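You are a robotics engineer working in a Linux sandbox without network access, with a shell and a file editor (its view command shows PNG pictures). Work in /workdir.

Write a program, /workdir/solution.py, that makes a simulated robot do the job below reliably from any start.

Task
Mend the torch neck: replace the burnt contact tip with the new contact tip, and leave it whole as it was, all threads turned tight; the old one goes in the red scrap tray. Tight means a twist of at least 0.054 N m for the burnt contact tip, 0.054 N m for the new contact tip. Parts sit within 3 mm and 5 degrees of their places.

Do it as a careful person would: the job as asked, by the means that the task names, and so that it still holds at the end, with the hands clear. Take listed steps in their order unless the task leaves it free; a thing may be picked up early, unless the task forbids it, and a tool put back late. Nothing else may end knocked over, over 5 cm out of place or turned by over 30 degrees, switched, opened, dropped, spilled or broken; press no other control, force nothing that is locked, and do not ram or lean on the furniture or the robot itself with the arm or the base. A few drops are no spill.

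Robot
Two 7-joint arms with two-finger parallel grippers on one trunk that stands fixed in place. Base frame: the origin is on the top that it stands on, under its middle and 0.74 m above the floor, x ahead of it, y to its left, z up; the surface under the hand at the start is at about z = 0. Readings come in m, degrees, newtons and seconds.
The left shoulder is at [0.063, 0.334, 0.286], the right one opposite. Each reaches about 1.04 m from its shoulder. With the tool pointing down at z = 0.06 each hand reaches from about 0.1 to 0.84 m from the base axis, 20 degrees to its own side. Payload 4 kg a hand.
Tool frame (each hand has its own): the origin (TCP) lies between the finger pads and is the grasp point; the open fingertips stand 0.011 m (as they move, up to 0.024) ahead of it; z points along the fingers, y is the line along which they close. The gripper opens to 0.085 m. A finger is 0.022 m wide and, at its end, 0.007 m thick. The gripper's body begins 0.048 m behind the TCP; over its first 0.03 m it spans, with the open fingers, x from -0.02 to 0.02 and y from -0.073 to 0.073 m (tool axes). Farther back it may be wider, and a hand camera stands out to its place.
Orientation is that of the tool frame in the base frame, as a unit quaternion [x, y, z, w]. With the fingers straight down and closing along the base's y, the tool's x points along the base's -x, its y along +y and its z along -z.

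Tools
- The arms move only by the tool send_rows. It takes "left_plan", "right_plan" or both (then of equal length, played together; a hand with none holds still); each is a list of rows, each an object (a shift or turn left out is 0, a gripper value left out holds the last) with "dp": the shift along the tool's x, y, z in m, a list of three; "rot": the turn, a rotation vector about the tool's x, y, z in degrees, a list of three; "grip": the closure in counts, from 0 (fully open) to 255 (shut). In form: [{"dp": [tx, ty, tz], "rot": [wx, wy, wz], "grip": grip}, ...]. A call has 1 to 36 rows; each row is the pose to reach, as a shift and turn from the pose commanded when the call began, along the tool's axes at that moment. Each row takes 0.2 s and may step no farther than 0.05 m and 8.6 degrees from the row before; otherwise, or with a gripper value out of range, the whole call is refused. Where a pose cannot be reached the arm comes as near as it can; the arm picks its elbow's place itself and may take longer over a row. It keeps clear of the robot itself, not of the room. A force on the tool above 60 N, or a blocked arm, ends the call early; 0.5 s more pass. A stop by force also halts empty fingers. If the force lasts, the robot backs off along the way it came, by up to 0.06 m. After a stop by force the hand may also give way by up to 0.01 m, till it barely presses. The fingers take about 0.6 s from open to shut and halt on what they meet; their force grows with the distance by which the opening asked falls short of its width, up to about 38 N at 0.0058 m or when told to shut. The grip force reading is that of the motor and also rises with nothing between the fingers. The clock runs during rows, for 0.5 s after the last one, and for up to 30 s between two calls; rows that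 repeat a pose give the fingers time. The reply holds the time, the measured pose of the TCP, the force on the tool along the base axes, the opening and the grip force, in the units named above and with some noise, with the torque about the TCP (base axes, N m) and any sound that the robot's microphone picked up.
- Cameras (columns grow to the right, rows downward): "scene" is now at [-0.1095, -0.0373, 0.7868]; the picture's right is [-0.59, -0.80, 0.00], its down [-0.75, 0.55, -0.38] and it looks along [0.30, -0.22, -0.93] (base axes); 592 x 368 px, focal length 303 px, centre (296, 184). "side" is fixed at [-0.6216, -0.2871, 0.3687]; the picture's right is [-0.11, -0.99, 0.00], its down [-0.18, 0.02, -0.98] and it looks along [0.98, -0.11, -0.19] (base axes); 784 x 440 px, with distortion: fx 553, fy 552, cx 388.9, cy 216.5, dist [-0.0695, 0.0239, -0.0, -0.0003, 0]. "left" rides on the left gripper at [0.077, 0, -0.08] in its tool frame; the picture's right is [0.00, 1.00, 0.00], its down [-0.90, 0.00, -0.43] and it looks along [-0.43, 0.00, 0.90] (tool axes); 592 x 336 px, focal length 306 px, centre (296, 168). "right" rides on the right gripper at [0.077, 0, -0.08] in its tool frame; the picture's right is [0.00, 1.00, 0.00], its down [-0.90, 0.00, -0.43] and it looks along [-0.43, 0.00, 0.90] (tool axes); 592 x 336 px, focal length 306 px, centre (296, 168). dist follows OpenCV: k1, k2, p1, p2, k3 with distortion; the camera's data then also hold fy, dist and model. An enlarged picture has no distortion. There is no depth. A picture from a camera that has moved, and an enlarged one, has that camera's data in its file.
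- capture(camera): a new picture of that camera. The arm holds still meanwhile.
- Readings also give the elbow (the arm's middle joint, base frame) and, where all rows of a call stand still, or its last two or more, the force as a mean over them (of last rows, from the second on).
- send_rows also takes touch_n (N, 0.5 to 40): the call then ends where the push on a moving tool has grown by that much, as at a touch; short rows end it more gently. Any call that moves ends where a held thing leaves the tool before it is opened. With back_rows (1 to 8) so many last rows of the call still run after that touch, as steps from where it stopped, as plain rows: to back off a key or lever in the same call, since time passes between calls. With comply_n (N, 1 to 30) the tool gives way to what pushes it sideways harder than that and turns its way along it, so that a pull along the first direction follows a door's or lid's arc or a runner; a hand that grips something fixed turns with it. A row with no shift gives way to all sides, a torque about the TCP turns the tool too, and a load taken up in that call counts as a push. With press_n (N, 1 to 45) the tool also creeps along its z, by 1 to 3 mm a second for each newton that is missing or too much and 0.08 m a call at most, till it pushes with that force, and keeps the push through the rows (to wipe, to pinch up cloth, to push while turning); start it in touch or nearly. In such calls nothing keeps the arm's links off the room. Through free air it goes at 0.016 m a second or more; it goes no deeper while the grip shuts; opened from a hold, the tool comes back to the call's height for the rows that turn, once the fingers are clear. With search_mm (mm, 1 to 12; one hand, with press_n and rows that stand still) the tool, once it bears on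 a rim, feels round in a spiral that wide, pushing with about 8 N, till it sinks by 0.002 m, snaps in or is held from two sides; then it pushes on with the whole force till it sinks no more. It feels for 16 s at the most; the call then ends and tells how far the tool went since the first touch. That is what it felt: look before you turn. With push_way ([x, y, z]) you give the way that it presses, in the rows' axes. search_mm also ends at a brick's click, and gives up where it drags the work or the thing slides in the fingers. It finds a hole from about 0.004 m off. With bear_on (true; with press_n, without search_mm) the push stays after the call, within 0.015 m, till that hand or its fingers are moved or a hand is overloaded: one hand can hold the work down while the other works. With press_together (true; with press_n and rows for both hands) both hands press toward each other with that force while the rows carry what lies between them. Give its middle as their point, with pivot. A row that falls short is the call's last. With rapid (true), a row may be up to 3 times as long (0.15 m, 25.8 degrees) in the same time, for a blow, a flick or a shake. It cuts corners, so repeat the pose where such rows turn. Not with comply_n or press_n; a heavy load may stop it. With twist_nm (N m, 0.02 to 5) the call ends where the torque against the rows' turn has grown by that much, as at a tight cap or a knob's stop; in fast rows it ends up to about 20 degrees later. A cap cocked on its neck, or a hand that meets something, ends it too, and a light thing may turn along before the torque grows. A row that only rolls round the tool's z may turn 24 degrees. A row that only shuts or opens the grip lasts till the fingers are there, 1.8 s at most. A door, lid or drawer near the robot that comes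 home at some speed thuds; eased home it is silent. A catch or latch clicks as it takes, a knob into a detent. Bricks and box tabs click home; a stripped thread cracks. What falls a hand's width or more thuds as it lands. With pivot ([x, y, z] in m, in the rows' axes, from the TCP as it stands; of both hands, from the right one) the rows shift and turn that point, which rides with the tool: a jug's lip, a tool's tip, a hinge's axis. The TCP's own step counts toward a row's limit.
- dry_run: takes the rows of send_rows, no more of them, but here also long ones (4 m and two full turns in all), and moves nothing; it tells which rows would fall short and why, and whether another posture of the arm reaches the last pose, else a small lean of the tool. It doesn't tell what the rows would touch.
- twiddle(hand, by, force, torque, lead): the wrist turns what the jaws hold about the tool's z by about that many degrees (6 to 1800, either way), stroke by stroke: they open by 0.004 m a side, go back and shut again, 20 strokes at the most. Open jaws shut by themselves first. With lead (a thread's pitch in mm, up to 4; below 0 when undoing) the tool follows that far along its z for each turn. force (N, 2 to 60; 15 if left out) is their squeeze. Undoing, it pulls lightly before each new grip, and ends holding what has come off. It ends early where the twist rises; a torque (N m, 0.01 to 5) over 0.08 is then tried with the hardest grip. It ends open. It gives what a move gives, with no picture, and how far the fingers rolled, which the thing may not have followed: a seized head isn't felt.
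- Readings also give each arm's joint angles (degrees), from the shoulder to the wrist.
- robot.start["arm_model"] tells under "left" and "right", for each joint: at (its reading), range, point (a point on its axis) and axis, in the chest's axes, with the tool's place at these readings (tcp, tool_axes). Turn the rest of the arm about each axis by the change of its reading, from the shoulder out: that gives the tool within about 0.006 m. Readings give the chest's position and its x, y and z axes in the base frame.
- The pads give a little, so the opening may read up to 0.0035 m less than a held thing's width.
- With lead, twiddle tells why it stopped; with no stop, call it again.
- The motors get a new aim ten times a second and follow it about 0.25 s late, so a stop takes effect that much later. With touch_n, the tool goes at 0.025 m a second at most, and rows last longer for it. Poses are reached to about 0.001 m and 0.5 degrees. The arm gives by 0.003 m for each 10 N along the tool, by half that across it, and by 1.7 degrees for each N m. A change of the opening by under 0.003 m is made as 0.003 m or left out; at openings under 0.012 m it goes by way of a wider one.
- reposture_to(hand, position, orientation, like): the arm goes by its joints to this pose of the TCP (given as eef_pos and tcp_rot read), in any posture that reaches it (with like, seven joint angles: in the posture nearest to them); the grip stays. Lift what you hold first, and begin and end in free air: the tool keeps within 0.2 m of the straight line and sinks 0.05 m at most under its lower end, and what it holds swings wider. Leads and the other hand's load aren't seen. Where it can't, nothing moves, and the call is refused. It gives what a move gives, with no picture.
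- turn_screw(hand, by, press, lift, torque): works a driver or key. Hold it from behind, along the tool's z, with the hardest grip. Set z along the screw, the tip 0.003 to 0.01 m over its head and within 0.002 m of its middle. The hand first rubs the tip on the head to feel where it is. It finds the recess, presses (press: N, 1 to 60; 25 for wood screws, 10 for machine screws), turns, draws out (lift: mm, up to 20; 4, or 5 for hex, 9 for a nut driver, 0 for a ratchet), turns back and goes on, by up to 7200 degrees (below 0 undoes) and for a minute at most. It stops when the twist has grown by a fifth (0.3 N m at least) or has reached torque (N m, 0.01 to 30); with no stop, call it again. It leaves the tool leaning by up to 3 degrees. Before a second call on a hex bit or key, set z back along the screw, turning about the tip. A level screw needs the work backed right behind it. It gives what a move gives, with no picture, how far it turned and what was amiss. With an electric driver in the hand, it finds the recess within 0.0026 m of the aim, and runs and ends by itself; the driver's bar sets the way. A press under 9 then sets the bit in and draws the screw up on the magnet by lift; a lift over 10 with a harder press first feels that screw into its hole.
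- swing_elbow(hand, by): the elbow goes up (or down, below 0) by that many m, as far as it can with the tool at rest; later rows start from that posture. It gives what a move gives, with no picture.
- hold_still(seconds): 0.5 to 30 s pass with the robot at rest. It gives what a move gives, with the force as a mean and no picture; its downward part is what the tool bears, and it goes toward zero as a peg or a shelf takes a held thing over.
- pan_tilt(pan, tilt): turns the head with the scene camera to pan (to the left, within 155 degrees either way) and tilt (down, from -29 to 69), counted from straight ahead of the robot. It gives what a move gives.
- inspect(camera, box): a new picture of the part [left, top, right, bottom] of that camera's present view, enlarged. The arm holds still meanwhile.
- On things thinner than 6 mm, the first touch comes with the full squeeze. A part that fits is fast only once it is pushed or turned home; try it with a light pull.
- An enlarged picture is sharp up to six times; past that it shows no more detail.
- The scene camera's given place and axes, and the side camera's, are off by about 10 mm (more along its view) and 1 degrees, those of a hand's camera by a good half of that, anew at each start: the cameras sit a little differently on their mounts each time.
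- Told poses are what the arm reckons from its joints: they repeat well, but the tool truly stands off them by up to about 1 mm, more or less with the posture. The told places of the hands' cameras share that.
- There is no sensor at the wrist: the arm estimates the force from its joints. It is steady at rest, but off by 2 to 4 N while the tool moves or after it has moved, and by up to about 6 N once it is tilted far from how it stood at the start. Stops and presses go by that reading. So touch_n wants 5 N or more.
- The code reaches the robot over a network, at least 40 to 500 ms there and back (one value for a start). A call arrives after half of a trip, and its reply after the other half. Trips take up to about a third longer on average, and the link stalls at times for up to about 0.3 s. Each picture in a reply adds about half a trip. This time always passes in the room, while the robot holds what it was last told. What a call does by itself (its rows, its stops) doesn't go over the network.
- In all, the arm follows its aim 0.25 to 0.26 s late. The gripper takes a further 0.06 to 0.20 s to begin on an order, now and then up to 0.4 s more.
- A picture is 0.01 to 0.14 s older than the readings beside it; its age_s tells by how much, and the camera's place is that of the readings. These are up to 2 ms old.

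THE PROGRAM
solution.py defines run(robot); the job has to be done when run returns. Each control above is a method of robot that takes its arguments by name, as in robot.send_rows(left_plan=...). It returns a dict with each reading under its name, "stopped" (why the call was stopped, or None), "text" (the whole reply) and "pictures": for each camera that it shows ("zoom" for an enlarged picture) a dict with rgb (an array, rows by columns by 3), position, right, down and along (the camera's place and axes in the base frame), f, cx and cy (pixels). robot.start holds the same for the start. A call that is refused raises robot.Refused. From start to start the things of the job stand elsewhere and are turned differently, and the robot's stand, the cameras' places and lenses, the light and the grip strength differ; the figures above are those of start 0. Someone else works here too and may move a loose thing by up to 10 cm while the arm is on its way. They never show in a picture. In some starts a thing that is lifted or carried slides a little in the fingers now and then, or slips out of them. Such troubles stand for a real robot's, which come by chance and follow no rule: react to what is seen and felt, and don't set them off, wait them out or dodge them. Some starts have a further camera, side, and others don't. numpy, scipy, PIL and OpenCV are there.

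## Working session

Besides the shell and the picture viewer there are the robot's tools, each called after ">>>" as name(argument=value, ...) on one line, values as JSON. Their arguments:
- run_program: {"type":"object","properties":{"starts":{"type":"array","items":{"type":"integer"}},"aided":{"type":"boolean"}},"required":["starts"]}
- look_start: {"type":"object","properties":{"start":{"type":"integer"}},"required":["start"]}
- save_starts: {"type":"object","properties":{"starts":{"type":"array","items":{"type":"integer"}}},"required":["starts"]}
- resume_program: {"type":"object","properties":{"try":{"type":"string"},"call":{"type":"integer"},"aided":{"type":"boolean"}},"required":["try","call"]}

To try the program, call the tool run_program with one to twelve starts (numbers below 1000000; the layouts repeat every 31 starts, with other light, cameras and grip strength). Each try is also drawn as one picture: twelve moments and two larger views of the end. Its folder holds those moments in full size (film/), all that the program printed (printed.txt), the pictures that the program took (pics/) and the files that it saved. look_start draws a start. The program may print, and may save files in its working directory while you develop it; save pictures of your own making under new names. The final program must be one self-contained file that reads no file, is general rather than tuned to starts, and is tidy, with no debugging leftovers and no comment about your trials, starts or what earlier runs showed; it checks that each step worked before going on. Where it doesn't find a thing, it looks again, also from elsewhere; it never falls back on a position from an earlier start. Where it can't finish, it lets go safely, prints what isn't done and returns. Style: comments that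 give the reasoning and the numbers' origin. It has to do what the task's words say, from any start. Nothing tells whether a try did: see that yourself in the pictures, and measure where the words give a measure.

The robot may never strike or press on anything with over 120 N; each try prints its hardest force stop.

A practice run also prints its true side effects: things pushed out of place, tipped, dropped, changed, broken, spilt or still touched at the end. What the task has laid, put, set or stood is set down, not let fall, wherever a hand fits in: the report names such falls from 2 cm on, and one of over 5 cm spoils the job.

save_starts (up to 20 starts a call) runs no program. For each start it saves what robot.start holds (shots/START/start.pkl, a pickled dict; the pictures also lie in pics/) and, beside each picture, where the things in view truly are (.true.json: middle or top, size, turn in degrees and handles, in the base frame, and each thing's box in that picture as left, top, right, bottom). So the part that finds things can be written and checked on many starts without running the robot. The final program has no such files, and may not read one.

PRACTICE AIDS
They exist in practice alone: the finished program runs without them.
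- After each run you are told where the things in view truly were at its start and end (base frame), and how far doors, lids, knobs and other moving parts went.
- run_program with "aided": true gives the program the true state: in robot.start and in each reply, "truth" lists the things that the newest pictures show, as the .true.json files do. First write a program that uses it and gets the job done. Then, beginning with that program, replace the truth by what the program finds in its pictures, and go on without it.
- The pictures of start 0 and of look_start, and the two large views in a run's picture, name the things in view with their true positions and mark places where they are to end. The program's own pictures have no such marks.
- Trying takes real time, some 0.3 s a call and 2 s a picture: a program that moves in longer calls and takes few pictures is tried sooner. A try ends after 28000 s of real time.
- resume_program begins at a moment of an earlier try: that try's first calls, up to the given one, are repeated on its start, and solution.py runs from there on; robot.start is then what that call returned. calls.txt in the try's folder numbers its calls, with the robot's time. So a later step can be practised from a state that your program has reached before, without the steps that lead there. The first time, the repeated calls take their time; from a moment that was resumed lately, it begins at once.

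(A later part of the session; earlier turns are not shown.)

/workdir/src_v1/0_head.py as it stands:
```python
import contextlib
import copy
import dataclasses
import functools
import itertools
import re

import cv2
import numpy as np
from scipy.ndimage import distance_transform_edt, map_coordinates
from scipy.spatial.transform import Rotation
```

>>> run_program(starts=[170,176,177,178], aided=true)

```text
start 170: the program ran to its end; ended at 678 s after 244 calls; force stops 0; side effects: none; picture: runs/048_start170/film.png
truly, at the start (base frame, m): new contact tip middle [0.063, -0.107, 0.008], turned -127.0 degrees; torch nozzle middle [0.025, -0.18, 0.103], turned -45.0 degrees; scrap top [0.241, -0.402, 0.004], turned -67.0 degrees; leaflet middle [0.287, -0.179, 0.133], turned -46.0 degrees; red scrap tray middle [0.241, -0.402, 0.013], turned -67.0 degrees
truly, at the end (base frame, m): new contact tip middle [0.025, -0.18, 0.119], turned -100.0 degrees; torch nozzle middle [0.025, -0.18, 0.103], turned -35.0 degrees; scrap top [0.241, -0.403, 0.004], turned -67.0 degrees; leaflet middle [0.287, -0.179, 0.133], turned -46.0 degrees; red scrap tray middle [0.241, -0.403, 0.013], turned -67.0 degrees
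The torch neck is mended.
END 677.5 s 244 calls 0 refused; cpu 35 | leaf [-3. -1.] -1.9 tray [ 5. -5.] holder [1. 1.] turn NOSTOP laid neck [-0.  -0.1  0. ] rise new 5.1 turn the twist at the wrist rise new 1.0 rise noz -0.2

start 176: the program ran to its end; ended at 652 s after 249 calls; force stops 0; side effects: none; picture: runs/048_start176/film.png
truly, at the start (base frame, m): new contact tip middle [0.099, -0.264, 0.008], turned -120.0 degrees; torch nozzle middle [0.025, -0.18, 0.103], turned -45.0 degrees; scrap top [0.256, -0.426, 0.004], turned -35.0 degrees; leaflet middle [0.419, -0.147, 0.133], turned -64.0 degrees; red scrap tray middle [0.256, -0.426, 0.013], turned -35.0 degrees
truly, at the end (base frame, m): new contact tip middle [0.025, -0.18, 0.119], turned 10.0 degrees; torch nozzle middle [0.025, -0.18, 0.103], turned -45.0 degrees; burnt contact tip middle [0.257, -0.402, 0.012], turned 175.0 degrees; scrap top [0.256, -0.426, 0.004], turned -35.0 degrees; red scrap tray middle [0.256, -0.426, 0.013], turned -35.0 degrees; leaflet middle [0.419, -0.147, 0.133], turned -64.0 degrees
The torch neck is mended.
END 651.8 s 249 calls 0 refused; cpu 35 | leaf [-3.  2.] -0.5 tray [ 5. -2.] holder [-2.  1.] turn NOSTOP laid neck [-0.  0. -0.] rise new 4.1 turn the twist at the wrist rise new 0.5 rise noz -0.0

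start 177: the program ran to its end; ended at 723 s after 258 calls; force stops 0; side effects: none; picture: runs/048_start177/film.png
truly, at the start (base frame, m): new contact tip middle [0.087, -0.097, 0.008], turned -11.0 degrees; torch nozzle middle [0.11, -0.205, 0.103], turned 90.0 degrees; scrap top [0.089, 0.133, 0.004], turned 56.0 degrees
truly, at the end (base frame, m): new contact tip middle [0.11, -0.205, 0.119], turned -12.0 degrees; torch nozzle middle [0.11, -0.205, 0.103], turned 93.0 degrees; burnt contact tip middle [0.092, 0.112, 0.012], turned 150.0 degrees; scrap top [0.089, 0.133, 0.004], turned 56.0 degrees; clamp bar middle [0.04, -0.66, 0.007], turned 88.0 degrees; star knob middle [0.04, -0.585, 0.016], turned 90.0 degrees; red scrap tray middle [0.089, 0.133, 0.013], turned 56.0 degrees; leaflet middle [-0.225, 0.027, 0.133], turned 76.0 degrees
Setback: the new contact tip slipped out of the fingers
The torch neck is mended.
END 723.1 s 258 calls 0 refused; cpu 27 | leaf [ 3. -5.] 1.5 tray [-3. -5.] holder [-0.  0.] turn NOSTOP laid neck [ 0.  -0.2  0. ] rise new 5.0 turn the twist at the wrist rise new 0.7 rise noz 0.5

start 178: the program ran to its end; ended at 618 s after 261 calls; force stops 0; side effects: none; picture: runs/048_start178/film.png
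truly, at the start (base frame, m): new contact tip middle [0.031, -0.105, 0.011], turned 3.0 degrees; torch nozzle middle [0.025, -0.18, 0.103], turned -45.0 degrees; scrap top [0.28, -0.445, 0.004], turned -24.0 degrees; leaflet middle [0.275, -0.028, 0.133], turned -48.0 degrees; red scrap tray middle [0.28, -0.445, 0.013], turned -24.0 degrees
truly, at the end (base frame, m): gas diffuser middle [0.025, -0.18, 0.091], turned -45.0 degrees; new contact tip middle [0.025, -0.18, 0.119], turned -25.0 degrees; torch nozzle middle [0.025, -0.18, 0.103], turned -42.0 degrees; burnt contact tip middle [0.285, -0.432, 0.012], turned 14.0 degrees; scrap top [0.281, -0.447, 0.004], turned -24.0 degrees; leaflet middle [0.275, -0.028, 0.133], turned -48.0 degrees; red scrap tray middle [0.281, -0.447, 0.013], turned -24.0 degrees
Setback: the new contact tip is no longer where it was
The torch neck is mended.
END 617.7 s 261 calls 0 refused; cpu 28 | leaf [-10.  -8.] -2.0 tray [ -1. -12.] holder [-2. -1.] turn NOSTOP laid neck [ 0.   0.3 -0. ] rise new 4.3 turn the twist at the wrist rise new 1.2 rise noz 0.1
```

```bash
cd /workdir; ls; wc -l src/*.py; cat mk.sh
```

```text
cal.pkl
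crop.py
dev.py
ds.py
e1.py
e10.py
e11.py
e12.py
e2.py
e3.py
e4.py
e5.py
e6.py
e7.py
e8.py
e9.py
ed.py
exp.py
f0.txt
f1.txt
fake.py
final.py
held.pkl
hooks.py
last.py
lib0.py
loc.pkl
log.txt
mk.sh
mont.py
o.png
pics
rec.pkl
runs
rv.py
shots
solution.py
src
src_bak31
src_bak42
src_bak47
src_v1
stand.pkl
start0
t.py
t10.py
t11.py
t12.py
t13.py
t2.py
t20.py
t21.py
t22.py
t23.py
t24.py
t25.py
t3.py
t30.py
t31.py
t32.py
t33.py
t34.py
t35.py
t36.py
t37.py
t38.py
t39.py
t4.py
t40.py
t41.py
t42.py
t43.py
t44.py
t45.py
t46.py
t47.py
t48.py
t5.py
t6.py
t7.py
t8.py
t9.py
tab.py
things.pkl
tips.pkl
v
vis.py
x1.py
x2.py
x3.py
x3a.py
x3b.py
x4.py
x5.py
    10 src/0_head.py
   133 src/a_geom.py
   142 src/b_shapes.py
   271 src/c_view.py
   194 src/d_find.py
   177 src/e_arm.py
   109 src/f_hold.py
   129 src/g_bench.py
   242 src/h_hand.py
   269 src/i_scout.py
   404 src/j_job.py
  2080 total
cat src/*.py > final.py; if [ "$1" = final ]; then cp final.py solution.py; else cat final.py hooks.py $1 > solution.py; fi; python3 -c "import solution"
```

```bash
cd /workdir; cat src/0_head.py src/a_geom.py src/b_shapes.py src/c_view.py
```

```text
import contextlib
import copy
import dataclasses
import functools
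import itertools

import cv2
import numpy as np
from scipy.ndimage import distance_transform_edt, map_coordinates
from scipy.spatial.transform import Rotation

UP = np.array([0.0, 0.0, 1.0])


# ---------------------------------------------------------------- geometry

def unit(v):
    v = np.asarray(v, float)
    return v / np.linalg.norm(v)


def turn(axis, degrees):
    return Rotation.from_rotvec(unit(axis) * np.radians(degrees)).as_matrix()


def level(degrees):
    """The level unit vector with this bearing."""
    return np.array([np.cos(np.radians(degrees)), np.sin(np.radians(degrees)), 0.0])


def bearing(v):
    return np.degrees(np.arctan2(v[1], v[0]))


def wrapped(radians):
    return (radians + np.pi) % (2 * np.pi) - np.pi


def angle_between(a, b):
    return np.degrees(np.arccos(np.clip(unit(a) @ unit(b), -1, 1)))


def frame(z, x):
    """Axes with this z, and with x as near to the given one as can be."""
    z = unit(z)
    x = unit(x - (x @ z) * z)
    return np.column_stack([x, np.cross(z, x), z])


def pointing_down(yaw):
    """Tool axes with the fingers straight down and the hand camera at this bearing."""
    return frame(-UP, level(yaw))


def any_frame(z):
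    return frame(z, np.eye(3)[np.argmin(np.abs(z))])


def upright(pose):
    return pose[1][2] > 0.9


def box(x0, x1, y0, y1, z0, z1):
    return np.array([[x, y, z] for x in (x0, x1) for y in (y0, y1) for z in (z0, z1)], float)


def ring(radius, height, x=0.0, y=0.0, n=32):
    t = np.arange(n) * 2 * np.pi / n
    return np.column_stack([x + radius * np.cos(t), y + radius * np.sin(t), np.full(n, height)])


def lathe(sections):
    """Convex pieces of a turned part, from rows of (height, radius, height, radius)."""
    return [np.vstack([ring(r0, h0), ring(r1, h1)]) for h0, r0, h1, r1 in sections]


def place(points, pose):
    """Points of a thing that stands on the bench at pose = (x, y, yaw)."""
    return points @ turn(UP, pose[2]).T + [pose[0], pose[1], 0.0]


class Solid:
    """A box whose upright edges may be rounded; rounded all the way it is a cylinder."""

    def __init__(self, centre, half, axes=np.eye(3), rounding=0.0):
        self.centre, self.half = np.array(centre, float), np.array(half, float)
        self.axes, self.rounding = axes, rounding

    @staticmethod
    def spanning(x0, x1, y0, y1, z0, z1):
        low, high = np.array([x0, y0, z0]), np.array([x1, y1, z1])
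        return Solid((low + high) / 2, np.abs(high - low) / 2)

    @staticmethod
    def rod(start, end, radius):
        span = np.subtract(end, start)
        return Solid(np.add(start, end) / 2, [radius, radius, np.linalg.norm(span) / 2], any_frame(span), radius)

    def moved(self, shift, axes):
        return Solid(shift + axes @ self.centre, self.half, axes @ self.axes, self.rounding)

    def placed(self, pose):
        return self.moved(np.array([pose[0], pose[1], 0.0]), turn(UP, pose[2]))

    def grown(self, by):
        return Solid(self.centre, self.half + by, self.axes, self.rounding + by * (self.rounding > 0))

    def distance(self, points, overhead=1.0):
        """Signed distance of points; a gap over the top counts `overhead` times."""
        local = (points - self.centre) @ self.axes
        x = np.abs(local[..., 0]) - (self.half[0] - self.rounding)
        y = np.abs(local[..., 1]) - (self.half[1] - self.rounding)
        side = np.hypot(np.maximum(x, 0), np.maximum(y, 0)) + np.minimum(np.maximum(x, y), 0) - self.rounding
        end = np.abs(local[..., 2]) - self.half[2]
        if self.axes[2, 2] > 0.999:
            end = np.where(local[..., 2] > 0, end * overhead, end)
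        return np.hypot(np.maximum(side, 0), np.maximum(end, 0)) + np.minimum(np.maximum(side, end), 0)

    def blocks(self, points, eye):
        """Whether the line of sight from the eye to each point passes through it. Round counts as eight-sided."""
        faces = self.axes @ np.array([[1, 0, 0, 0.707, 0.707], [0, 1, 0, 0.707, -0.707], [0, 0, 1, 0, 0]])
        half = np.append(self.half, [0.707 * (self.half[:2].sum() - 2 * self.rounding) + self.rounding] * 2)
        start, ways = (eye - self.centre) @ faces, (points - eye) @ faces + 1e-12
        first, second = (-half - start) / ways, (half - start) / ways
        enter, leave = np.minimum(first, second).max(-1), np.maximum(first, second).min(-1)
        return (enter < leave) & (enter < 1) & (leave > 0)

    def skin(self, step):
        """Points on the surface, about `step` apart."""
        grids = [np.linspace(-h, h, int(np.ceil(2 * h / step)) + 1) for h in self.half]
        points = np.stack(np.meshgrid(*grids), -1).reshape(-1, 3)
        points = points[(np.abs(points) > self.half - 1e-9).any(1)]
        if self.rounding:
            flat = points[:, :2]
            flat *= np.minimum(1, self.rounding / (np.linalg.norm(flat, axis=1, keepdims=True) + 1e-9))
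        return self.centre + points @ self.axes.T


def hidden(points, eye, solids):
    covered = np.zeros(points.shape[:-1], bool)
    for solid in solids:
        covered |= solid.blocks(points, eye)
    return covered


# ---------------------------------------------------------------- the robot's shape

CAMERA_PLACE = np.array([0.077, 0.0, -0.0805])
CAMERA_PITCH = 25.5
CAMERA_AXES = turn([0, 1, 0], -CAMERA_PITCH) @ turn(UP, 90)
FULL_OPENING = 0.085
PAD_HALF_WIDTH, PAD_LENGTH = 0.011, 0.0375


def fingertip_lead(opening):
    """How far the fingertips stand ahead of the TCP: they swing on 57 mm links, 11 mm open, 24.5 shut."""
    return np.sqrt(0.057 ** 2 - (opening / 2 - 0.0057) ** 2) - 0.0325


def finger_solids(opening):
    tip, inner = fingertip_lead(opening), opening / 2
    link_end = -0.063 - 0.022 * (opening / FULL_OPENING) ** 2
    solids = []
    for side in (1, -1):
        def part(half_x, y0, y1, z0, z1):
            return Solid.spanning(-half_x, half_x, side * y0, side * y1, z0, z1)
        solids += [part(PAD_HALF_WIDTH, inner, inner + 0.007, tip - PAD_LENGTH, tip),
                   part(0.009, inner, inner + 0.0125, tip - 0.042, tip - 0.0065),
                   part(0.0135, inner, inner + 0.031, tip - 0.060, tip - 0.040),
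                   part(0.0195, inner - 0.004, inner + 0.011, -0.048, tip - 0.040),
                   part(0.0135, 0.03, max(0.064, inner + 0.031), link_end - 0.006, tip - 0.058)]
    return solids


HAND_BODY = [Solid.spanning(-0.02, 0.02, -0.043, 0.043, -0.10, -0.048),      # palm
             Solid.rod([0, 0, -0.098], [0, 0, -0.14], 0.039),                # motor housing
             Solid.spanning(-0.055, -0.03, -0.016, 0.016, -0.12, -0.081),    # cable box
             Solid.spanning(0.03, 0.098, -0.016, 0.016, -0.116, -0.077),     # hand camera on its strut
             Solid.spanning(0.0, 0.077, -0.047, 0.047, -0.165, -0.137),      # the wrist's own camera module
             Solid.rod([0, 0, -0.14], [0, 0, -0.29], 0.046)]                 # wrist
WRIST_SETBACK = 0.31
JOINT_MARGIN = 0.12     # rad; kept from the joints' stops, for the corrections that follow a move
JOINT_LEVERS = np.array([0.65, 0.65, 0.45, 0.5, 0.25, 0.33, 0.1])   # from each joint's axis to the hand's far parts
WORKING_RANGE = 0.85    # from the base axis, with the tool pointing down

# The stand carries the head on a pole, whose foot has a plate that juts out ahead.
POLE = [Solid.rod([0, 0, 0], [0, 0, 0.09], 0.052),
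        Solid.spanning(-0.095, 0.077, -0.034, 0.034, 0.085, 0.112),
        Solid.rod([0, 0, 0.11], [-0.075, 0, 0.46], 0.024)]
HEAD = [Solid.rod([-0.075, 0, 0.46], [-0.14, 0, 0.76], 0.03), Solid([-0.14, 0, 0.82], [0.1, 0.1, 0.08], rounding=0.1)]


def pan_toward(point):
    return bearing(point[:2] - HEAD[1].centre[:2])


# ---------------------------------------------------------------- the things of the job
# Sizes (m) were measured in calibrated close-ups. Where things stand is found anew each time.

PLATE = (0.0593, 0.0391, 0.010)     # half length, half width and thickness of the clamp's base plate
SCREWS = [(x, y) for x in (-0.048, 0.048) for y in (-0.028, 0.028)]
CLAMP = [Solid.spanning(-0.06, 0.06, -0.04, 0.04, -0.01, PLATE[2]),
         Solid.spanning(-0.028, 0.028, -0.022, 0.022, 0.0, 0.049),      # the teal block
         Solid.spanning(-0.034, 0.034, -0.007, 0.007, 0.021, 0.036),    # the side bolt, on either end
         Solid.rod([0, 0, 0.045], [0, 0, 0.064], 0.015),
         *[Solid.rod([x, y, 0], [x, y, 0.0127], 0.0052) for x, y in SCREWS]]
NOZZLE_SEAT = 0.064                 # height of the nozzle's lower end when it is home
NOZZLE_LOOSE = 0.076                # and when it only rests on the neck
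NECK_TOP = 0.106
NECK = [Solid.rod([0, 0, NOZZLE_SEAT], [0, 0, 0.102], 0.0115), Solid.rod([0, 0, 0.1], [0, 0, NECK_TOP], 0.008)]
TIP_SEAT = 0.098                    # height of a tip's lower end when it is tight
TIP_LOOSE = 0.103                   # and when it only stands in the bore, on its first thread
PITCH_MM = 1.5

HOLDER = [Solid.spanning(-0.025, 0.025, -0.025, 0.025, -0.01, 0.016),
          Solid.spanning(-0.047, 0.047, -0.0115, 0.0115, -0.01, 0.0045)]

TRAY_HALF, TRAY_HEIGHT, TRAY_FLOOR = (0.06, 0.045), 0.026, 0.004
TRAY = [Solid.spanning(-0.06, 0.06, -0.045, 0.045, -0.01, TRAY_FLOOR),
        *[Solid.spanning(-0.06, 0.06, s * 0.040, s * 0.045, 0, TRAY_HEIGHT) for s in (1, -1)],
        *[Solid.spanning(s * 0.055, s * 0.06, -0.045, 0.045, 0, TRAY_HEIGHT) for s in (1, -1)]]

# The leaflet is a board that leans back on a prop. Its origin is its lower edge's middle.
BOARD_HALF, BOARD_LENGTH, BOARD_SLOPE = 0.21, 0.305, 60
BOARD_AXES = turn([1, 0, 0], BOARD_SLOPE)
LEAFLET = [Solid.spanning(-BOARD_HALF, BOARD_HALF, -0.002, BOARD_LENGTH, -0.04, 0).moved(np.zeros(3), BOARD_AXES),
           Solid.spanning(-BOARD_HALF, BOARD_HALF, 0.09, 0.195, 0, 0.15)]
BENCH = Solid.spanning(-2, 2, -2, 2, -1, 0)


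class Part:
    """A turned part. Its frame has the origin at mid length, and z toward the end that is up when fitted.

    `edge` is the look that falls off at its outline, and `marks` are the looks of patches that give it away."""

    def __init__(self, name, sections, seat, edge, marks=(), width=0.0, shank=(0, 0)):
        self.name, self.seat, self.marks, self.width = name, seat, marks, width
        self.length = sections[-1][2]
        sections = np.array(sections) - np.array([1, 0, 1, 0]) * self.length / 2
        self.cylinders = [(h0, h1, r0) for h0, r0, h1, r1 in sections if r0 == r1]
        self.shank = np.array(shank) - self.length / 2      # the stretch that the pads may take
        self.profile = np.vstack([np.linspace(row[:2], row[2:], 12) for row in sections]).T
        self.pieces, self.edge = lathe(sections), edge
        self.solids = [Solid.rod([0, 0, h0], [0, 0, h1], max(r0, r1)) for h0, r0, h1, r1 in sections]

    def lying(self, point, heading, floor_at=lambda points: 0.0):
        """Its pose (middle, axis) at rest on its side: as low as what is under it allows."""
        (along, radii), slopes = self.profile, np.radians(np.arange(-40, 40, 0.5))
        floors = floor_at(point + np.outer(along, level(heading)))
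        heights = (floors + np.outer(np.cos(slopes), radii) - np.outer(np.sin(slopes), along)).max(1)
        slope = slopes[np.argmin(heights)]
        return np.append(point[:2], heights.min()), np.cos(slope) * level(heading) + np.sin(slope) * UP

    def standing(self, point, floor=0.0):
        return np.array([point[0], point[1], floor + self.length / 2]), UP

    def silhouette(self, pose):
        """What shows of it in about this pose: the look, the pieces in its own frame, and how hazy (m) the edge is."""
        return self.edge, self.pieces, 0.0

    def solids_at(self, pose):
        return [solid.moved(pose[0], any_frame(pose[1])) for solid in self.solids]


class Nozzle(Part):
    """It is a mirror with a sooty mouth. Standing, it mirrors the bench and only the mouth shows. Lying, it
    mirrors the grey room over seven eighths of its width, and that band's edges are hazy by 3 mm."""

    def silhouette(self, pose):
        if upright(pose):
            return 'dim', [NOZZLE_MOUTH], 0.0
        return self.edge, [piece * [0.875, 0.875, 1] for piece in self.pieces], 0.003


# Pilot, thread, collar, shank and nose.
TIP_SECTIONS = [(0, 0.00395, 0.0026, 0.00395), (0.0026, 0.0047, 0.0079, 0.0047), (0.0079, 0.00925, 0.0107, 0.00925),
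                (0.0107, 0.00612, 0.034, 0.00612), (0.034, 0.00612, 0.042, 0.0034)]
TIP_SIZES = dict(width=0.0123, shank=(0.0107, 0.034))
NEW_TIP = Part('new contact tip', TIP_SECTIONS, TIP_SEAT, 'red over green', ['copper'], **TIP_SIZES)
OLD_TIP = Part('burnt contact tip', TIP_SECTIONS, TIP_SEAT, 'short of red', ['burnt'], **TIP_SIZES)
NECK_RING = Part('brass top of the neck', [(0, 0.008, 0.0036, 0.008), (0.0036, 0.008, 0.0043, 0.0073)],
                 NECK_TOP - 0.0043, 'green over blue')
NOZZLE = Nozzle('nozzle', [(0, 0.015, 0.054, 0.015), (0.054, 0.015, 0.078, 0.0101)], NOZZLE_SEAT, 'colourless',
                ['pale', 'sooty'], width=0.030, shank=(0.018, 0.054))
NOZZLE_MOUTH = np.vstack([ring(0.0101, 0.039), ring(0.0113, 0.033)])


# ---------------------------------------------------------------- pictures

PLAIN_TINT = (0.18, 0.3)     # the bench's colour ratios in white light


def ramp(value, zero, one):
    return np.clip((value - zero) / (one - zero), 0, 1)


def colour_logs(rgb):
    """Logs of brightness, red over green and green over blue. Shade leaves the last two alone."""
    logs = np.log(rgb + 8)
    return logs.mean(2), logs[..., 0] - logs[..., 1], logs[..., 1] - logs[..., 2]


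def bench_tint(picture):
    """The bench's two colour ratios as this camera shows them: the commonest yellowish colour."""
    _, red, yellow = colour_logs(cv2.GaussianBlur(picture['rgb'].astype(np.float32), (0, 0), 1.5))
    tan = (red > 0.03) & (red < 0.45) & (yellow > 0.16)
    return np.array([np.median(red[tan]), np.median(yellow[tan])]) if tan.mean() > 0.03 else None


class View:
    """A picture with its camera. Colours are judged against the bench's, which takes out the colour cast."""

    def __init__(self, picture, tint, position=None):
        self.rgb = cv2.GaussianBlur(picture['rgb'].astype(np.float32), (0, 0), 0.8)
        self.size = np.array(self.rgb.shape[1::-1])
        self.f, self.centre = picture['f'], np.array([picture['cx'], picture['cy']])
        self.position = np.array(picture['position'] if position is None else position, float)
        self.axes = Rotation.from_matrix(np.column_stack([picture[k] for k in ('right', 'down', 'along')])).as_matrix()
        self.screens, self.maps = [], {}
        self.needs_bench = False    # whether a point counts as shown only with the bench behind it
        light, red, yellow = colour_logs(self.rgb)
        tint = PLAIN_TINT if tint is None else tint
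        self.red, self.yellow = red - tint[0], yellow - tint[1]
        self.wood = ramp(np.hypot(self.red, self.yellow), 0.15, 0.08)
        self.light = light - np.median(light[self.wood > 0.5] if self.wood.mean() > 0.02 else light)

    def remounted(self, error):
        """The same picture from a camera that is shifted (m) and turned (rad) in its own axes."""
        other = copy.copy(self)
        other.position = self.position + self.axes @ error[:3]
        other.axes = self.axes @ Rotation.from_rotvec(error[3:]).as_matrix()
        return other

    def over_bench(self, more_screens=()):
        """The same picture for a grey thing, which has no outline against the leaflet or the robot."""
        other = copy.copy(self)
        other.screens, other.needs_bench = self.screens + list(more_screens), True
        vars(other).pop('open_sight', None)
        return other

    def project(self, points):
        local = (points - self.position) @ self.axes
        return self.centre + self.f * local[..., :2] / np.maximum(local[..., 2:], 1e-3)

    def on_level(self, pixels, height):
        flat = (pixels - self.centre) / self.f
        rays = flat @ self.axes[:, :2].T + self.axes[:, 2]
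        return self.position + rays * (height - self.position[2]) / np.minimum(rays[..., 2:], -1e-3)

    def scale(self, point):
        """Pixels per metre at this point."""
        return self.f / np.linalg.norm(point - self.position)

    def window(self, point, radius):
        """The box of pixels round a point, of the picture's shape, and no smaller than a sixth of it."""
        half = self.size / 2 * np.clip(2 * radius * self.scale(point) / self.size[1], 1 / 6, 1)
        middle = np.clip(self.project(point), half, self.size - half)
        return [int(round(edge)) for edge in (*(middle - half), *(middle + half))]

    def shows(self, points):
        pixels = self.project(points)
        ends = self.on_level(pixels, 0.0) if self.needs_bench else points
        return ((pixels > 1) & (pixels < self.size - 1)).all(-1) & ~hidden(ends, self.position, self.screens)

    def open_sight(self):
        """Which pixels look down to the bench's level past the screens. A border of zeros surrounds it."""
        grid = np.stack(np.meshgrid(*[np.arange(2, n, 4) for n in self.size]), -1)
        clear = np.uint8(~hidden(self.on_level(grid, 0.0), self.position, self.screens))
        return np.pad(cv2.resize(clear, tuple(self.size), interpolation=cv2.INTER_NEAREST), 1)

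    def votes(self, look, points, blur):
        """For each point, +1 to -1 for having the look or not, and whether this view has a say."""
        u, v = np.moveaxis(np.clip(self.project(points) + 1, 0, self.size + 1).astype(int), -1, 0)
        seen = self.open_sight[v, u]
        return np.pad(2 * self.map(look, blur) - 1, 1)[v, u] * seen, seen

    def map(self, look, blur=0):
        """How much each pixel has this look, from 0 to about 1."""
        if (look, blur) not in self.maps:
            self.maps[look, blur] = (cv2.GaussianBlur(self.map(look), (0, 0), blur) if blur
                                     else self.classify(look).astype(np.float32))
        return self.maps[look, blur]

    def classify(self, look):
        """Against the wood's ratios (0, 0; grain +-0.04), grey lies at (-0.18, -0.29), teal at
        (-0.5, -0.35), the tray's red at (0.75, -0.2), copper near (0.4, 0.15) and the burnt tip at (0, -0.21)."""
        if look.startswith('not '):
            return 1 - self.map(look[4:])
        light, red, yellow = self.light, self.red, self.yellow
        grey = ramp(np.hypot(red + 0.18, yellow + 0.29), 0.17, 0.10)
        return {
            'wood': lambda: self.wood,
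            'teal': lambda: ramp(red, -0.30, -0.40),
            'red': lambda: ramp(red - yellow, 0.45, 0.70) * ramp(yellow, 0.05, -0.05),
            'near teal': lambda: cv2.dilate(self.map('teal', 1), np.ones([int(0.06 * self.scale(np.zeros(3)))] * 2)),
            'copper': lambda: ramp(red, 0.08, 0.28) * ramp(yellow, -0.12, -0.02),
            'red over green': lambda: (self.rgb[..., 0] - self.rgb[..., 1]) / 100,
            'green over blue': lambda: (self.rgb[..., 1] - self.rgb[..., 2]) / 100,
            'off grey': lambda: 0.85 * red - 0.53 * yellow,     # across the line from wood to grey, where shade lies
            'burnt': lambda: (ramp(np.abs(self.map('off grey', 1) - 0.14), 0.11, 0.05) * ramp(yellow, -0.03, -0.11)
                              * ramp(light, -0.15, -0.4)),
            'sooty': lambda: ramp(np.hypot(red + 0.085, yellow + 0.2), 0.12, 0.06) * ramp(np.abs(light + 0.65), 0.55, 0.35),
            'short of red': lambda: -self.rgb[..., 0] / 100,
            'black': lambda: ramp(light, -0.7, -1.1),
            'pale': lambda: grey * ramp(light, -0.7, -0.4),
            'colourless': lambda: ramp(yellow, 0.0, -0.3),
            'bright': lambda: np.exp(light),
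            'dim': lambda: -np.exp(light),
        }[look]()

    def sample(self, look, pixels):
        """The map's values there; NaN outside the picture. Pixel centres lie at half numbers."""
        flat = (pixels.reshape(-1, 2) - 0.5).T[::-1]
        values = map_coordinates(self.map(look), flat, order=1, cval=np.nan)
        return values.reshape(pixels.shape[:-1])

    def blobs(self, look, height, least, most):
        """Patches of this look whose area (m2) lies in the range: their points on a level at that height."""
        count, labels, stats, middles = cv2.connectedComponentsWithStats(
            np.uint8(self.map(look, 1) > 0.5) * self.open_sight[1:-1, 1:-1])
        found = []
        for i in range(1, count):
            point = self.on_level(middles[i] + 0.5, height)
            if least < stats[i, cv2.CC_STAT_AREA] / self.scale(point) ** 2 < most:
                found.append(point)
        return found


def match(views, template, poses, blur):
    """How well a standing thing fits at each pose (x, y, yaw), from -1 to 1.

    The template lists points of the thing with the look that they should have. Points that no
    view shows count as nothing, so a half hidden thing is still found."""
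    cos, sin = np.cos(np.radians(poses[:, 2:])), np.sin(np.radians(poses[:, 2:]))
    total = np.zeros(len(poses))
    for points, look in template:
        x, y, z = points.T
        there = np.stack([poses[:, :1] + cos * x - sin * y, poses[:, 1:2] + sin * x + cos * y, z + 0 * cos], -1)
        votes, voters = 0, 0
        for view in views:
            pixels = max(1, round(blur * view.scale(np.append(poses[:, :2].mean(0), 0))))
            vote, seen = view.votes(look, there, pixels)
            votes, voters = votes + vote, voters + seen
        total += (votes / np.maximum(voters, 1)).mean(1)
    return total / len(template)


def search(views, template, poses, step, yaw_step, rounds=3):
    """The best of these poses, refined on ever finer grids, and its score."""
    around = np.stack(np.meshgrid(*[np.arange(-2, 3)] * 3), -1).reshape(-1, 3)
    for _ in range(rounds + 1):
        margin = max(0.7 * step, 0.003)
        scores = np.concatenate([match(views, template(margin), batch, 0.6 * margin)
                                 for batch in np.array_split(poses, len(poses) // 4000 + 1)])
        best = poses[np.argmax(scores)]
        step, yaw_step = step / 2, yaw_step / 2
        poses = best + around * [step, step, yaw_step]
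    return best, scores.max()


def pose_grid(middle, reach, step, yaws):
    offsets = np.arange(-reach, reach + step / 2, step)
    return np.stack(np.meshgrid(middle[0] + offsets, middle[1] + offsets, yaws), -1).reshape(-1, 3)


def hull_sides(pixels):
    """The convex outline of these pixels: corner indices, and each side's outward normal."""
    corners = cv2.convexHull(pixels.astype(np.float32), returnPoints=False)[:, 0]
    sides = np.roll(pixels[corners], -1, 0) - pixels[corners]
    lengths = np.linalg.norm(sides, axis=1) + 1e-9
    normals = sides[:, ::-1] * [1, -1] / lengths[:, None]
    return corners, lengths, normals * np.sign(((pixels[corners] - pixels.mean(0)) * normals).sum())


def outline_samples(view, groups):
    """Points along the visible outlines, each as a blend of two of its piece's points.

    Groups are (look, convex pieces), listed from back to front; the pieces of a group make one
    silhouette, and a group without a look only hides what is behind it."""
    pieces = [(rank, look, points) for rank, (look, group) in enumerate(groups) for points in group]
    pixels = [view.project(points) for _, _, points in pieces]
    hulls = [hull_sides(p) for p in pixels]
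    first = np.cumsum([0] + [len(p) for p in pixels])
    for i, (rank, look, points) in enumerate(pieces):
        if look is None:
            continue
        corners, lengths, normals = hulls[i]
        run = np.append(0, np.cumsum(lengths))
        count = int(np.clip(run[-1] / 4, 12, 90))
        along = (np.arange(count) + 0.5) * run[-1] / count
        side = np.searchsorted(run, along) - 1
        share = ((along - run[side]) / lengths[side])[:, None]
        a, b = corners[side], np.roll(corners, -1)[side]
        spots = (1 - share) * pixels[i][a] + share * pixels[i][b]
        keep = view.shows((1 - share) * points[a] + share * points[b])
        for j, (other_rank, _, _) in enumerate(pieces):
            if j != i and other_rank >= rank:
                other_corners, _, other_normals = hulls[j]
                outside = (spots @ other_normals.T - (pixels[j][other_corners] * other_normals).sum(1)).max(1)
                keep &= outside > (0.3 if other_rank == rank else 2.5)
        if keep.any():
            yield look, spots[keep], normals[side][keep], first[i] + a[keep], first[i] + b[keep], share[keep]


def edge_offsets(view, look, spots, normals, reach):
    """How far out along each normal the look falls off most steeply (pixels); NaN where it doesn't."""
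    steps = np.arange(-np.ceil(reach), np.ceil(reach) + 0.1, 0.5)
    line = spots[:, None] + steps[:, None] * normals[:, None]
    span = normals[:, None] * np.clip(reach / 6, 1, 3)
    drop = np.nan_to_num(view.sample(look, line - span) - view.sample(look, line + span))
    best = np.argmax(drop * np.exp(-0.5 * (steps / reach) ** 2), 1).clip(1, len(steps) - 2)
    before, peak, after = (drop[np.arange(len(spots)), best + k] for k in (-1, 0, 1))
    fine = np.clip(0.25 * (before - after) / np.minimum(before - 2 * peak + after, -1e-6), -0.5, 0.5)
    return np.where((peak > 0.08) & (peak > 0.95 * np.maximum(before, after)), steps[best] + fine, np.nan)


def fit_outlines(scene, guess, spread, reaches):
    """Fits numbers to pictures by the outlines that they predict.

    scene(numbers) gives the views and the groups of pieces. The numbers are held to the guess by
    its spread. Edges are sought within each of the reaches (m) in turn. Returns the numbers and the
    share of the visible outline that lies on an edge."""
    guess, spread = np.array(guess, float), np.array(spread, float)
    numbers, support = guess.copy(), 0.0

    def stacked(values):
        views, groups = scene(values)
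        points = np.vstack([piece for _, group in groups for piece in group])
        return [view.project(points) for view in views], points.mean(0)

    for reach in reaches:
        views, groups = scene(numbers)
        pixels, middle = stacked(numbers)
        nudged = [stacked(numbers + 0.01 * step)[0] for step in np.diag(spread)]
        offsets, slopes = [], []
        for k, view in enumerate(views):
            scale = view.scale(middle)
            rates = np.stack([(moved[k] - pixels[k]) * 100 for moved in nudged], -1)
            for look, spots, normals, a, b, share in outline_samples(view, groups):
                offsets.append(edge_offsets(view, look, spots, normals, max(2.5, reach * scale)) / scale)
                blend = (1 - share[..., None]) * rates[a] + share[..., None] * rates[b]
                slopes.append((blend * normals[..., None]).sum(1) / scale)
        if not offsets:
            return numbers, 0.0
        offsets, slopes = np.concatenate(offsets), np.vstack(slopes)
        found = ~np.isnan(offsets)
        offsets, slopes, step = offsets[found], slopes[found], np.zeros(len(guess))
        for _ in range(6):
            # Cauchy weights drop stray edges. Neighbouring samples err alike, so four count as one.
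            weights = 1 / ((reach / 4) ** 2 + (offsets - slopes @ step) ** 2) / 4
            step = np.linalg.solve(slopes.T @ (slopes * weights[:, None]) + np.eye(len(guess)),
                                   slopes.T @ (weights * offsets) - (numbers - guess) / spread)
        numbers = numbers + step * spread
        support = np.sum(np.abs(offsets - slopes @ step) < reach / 2) / max(len(found), 30)
    return numbers, support
```

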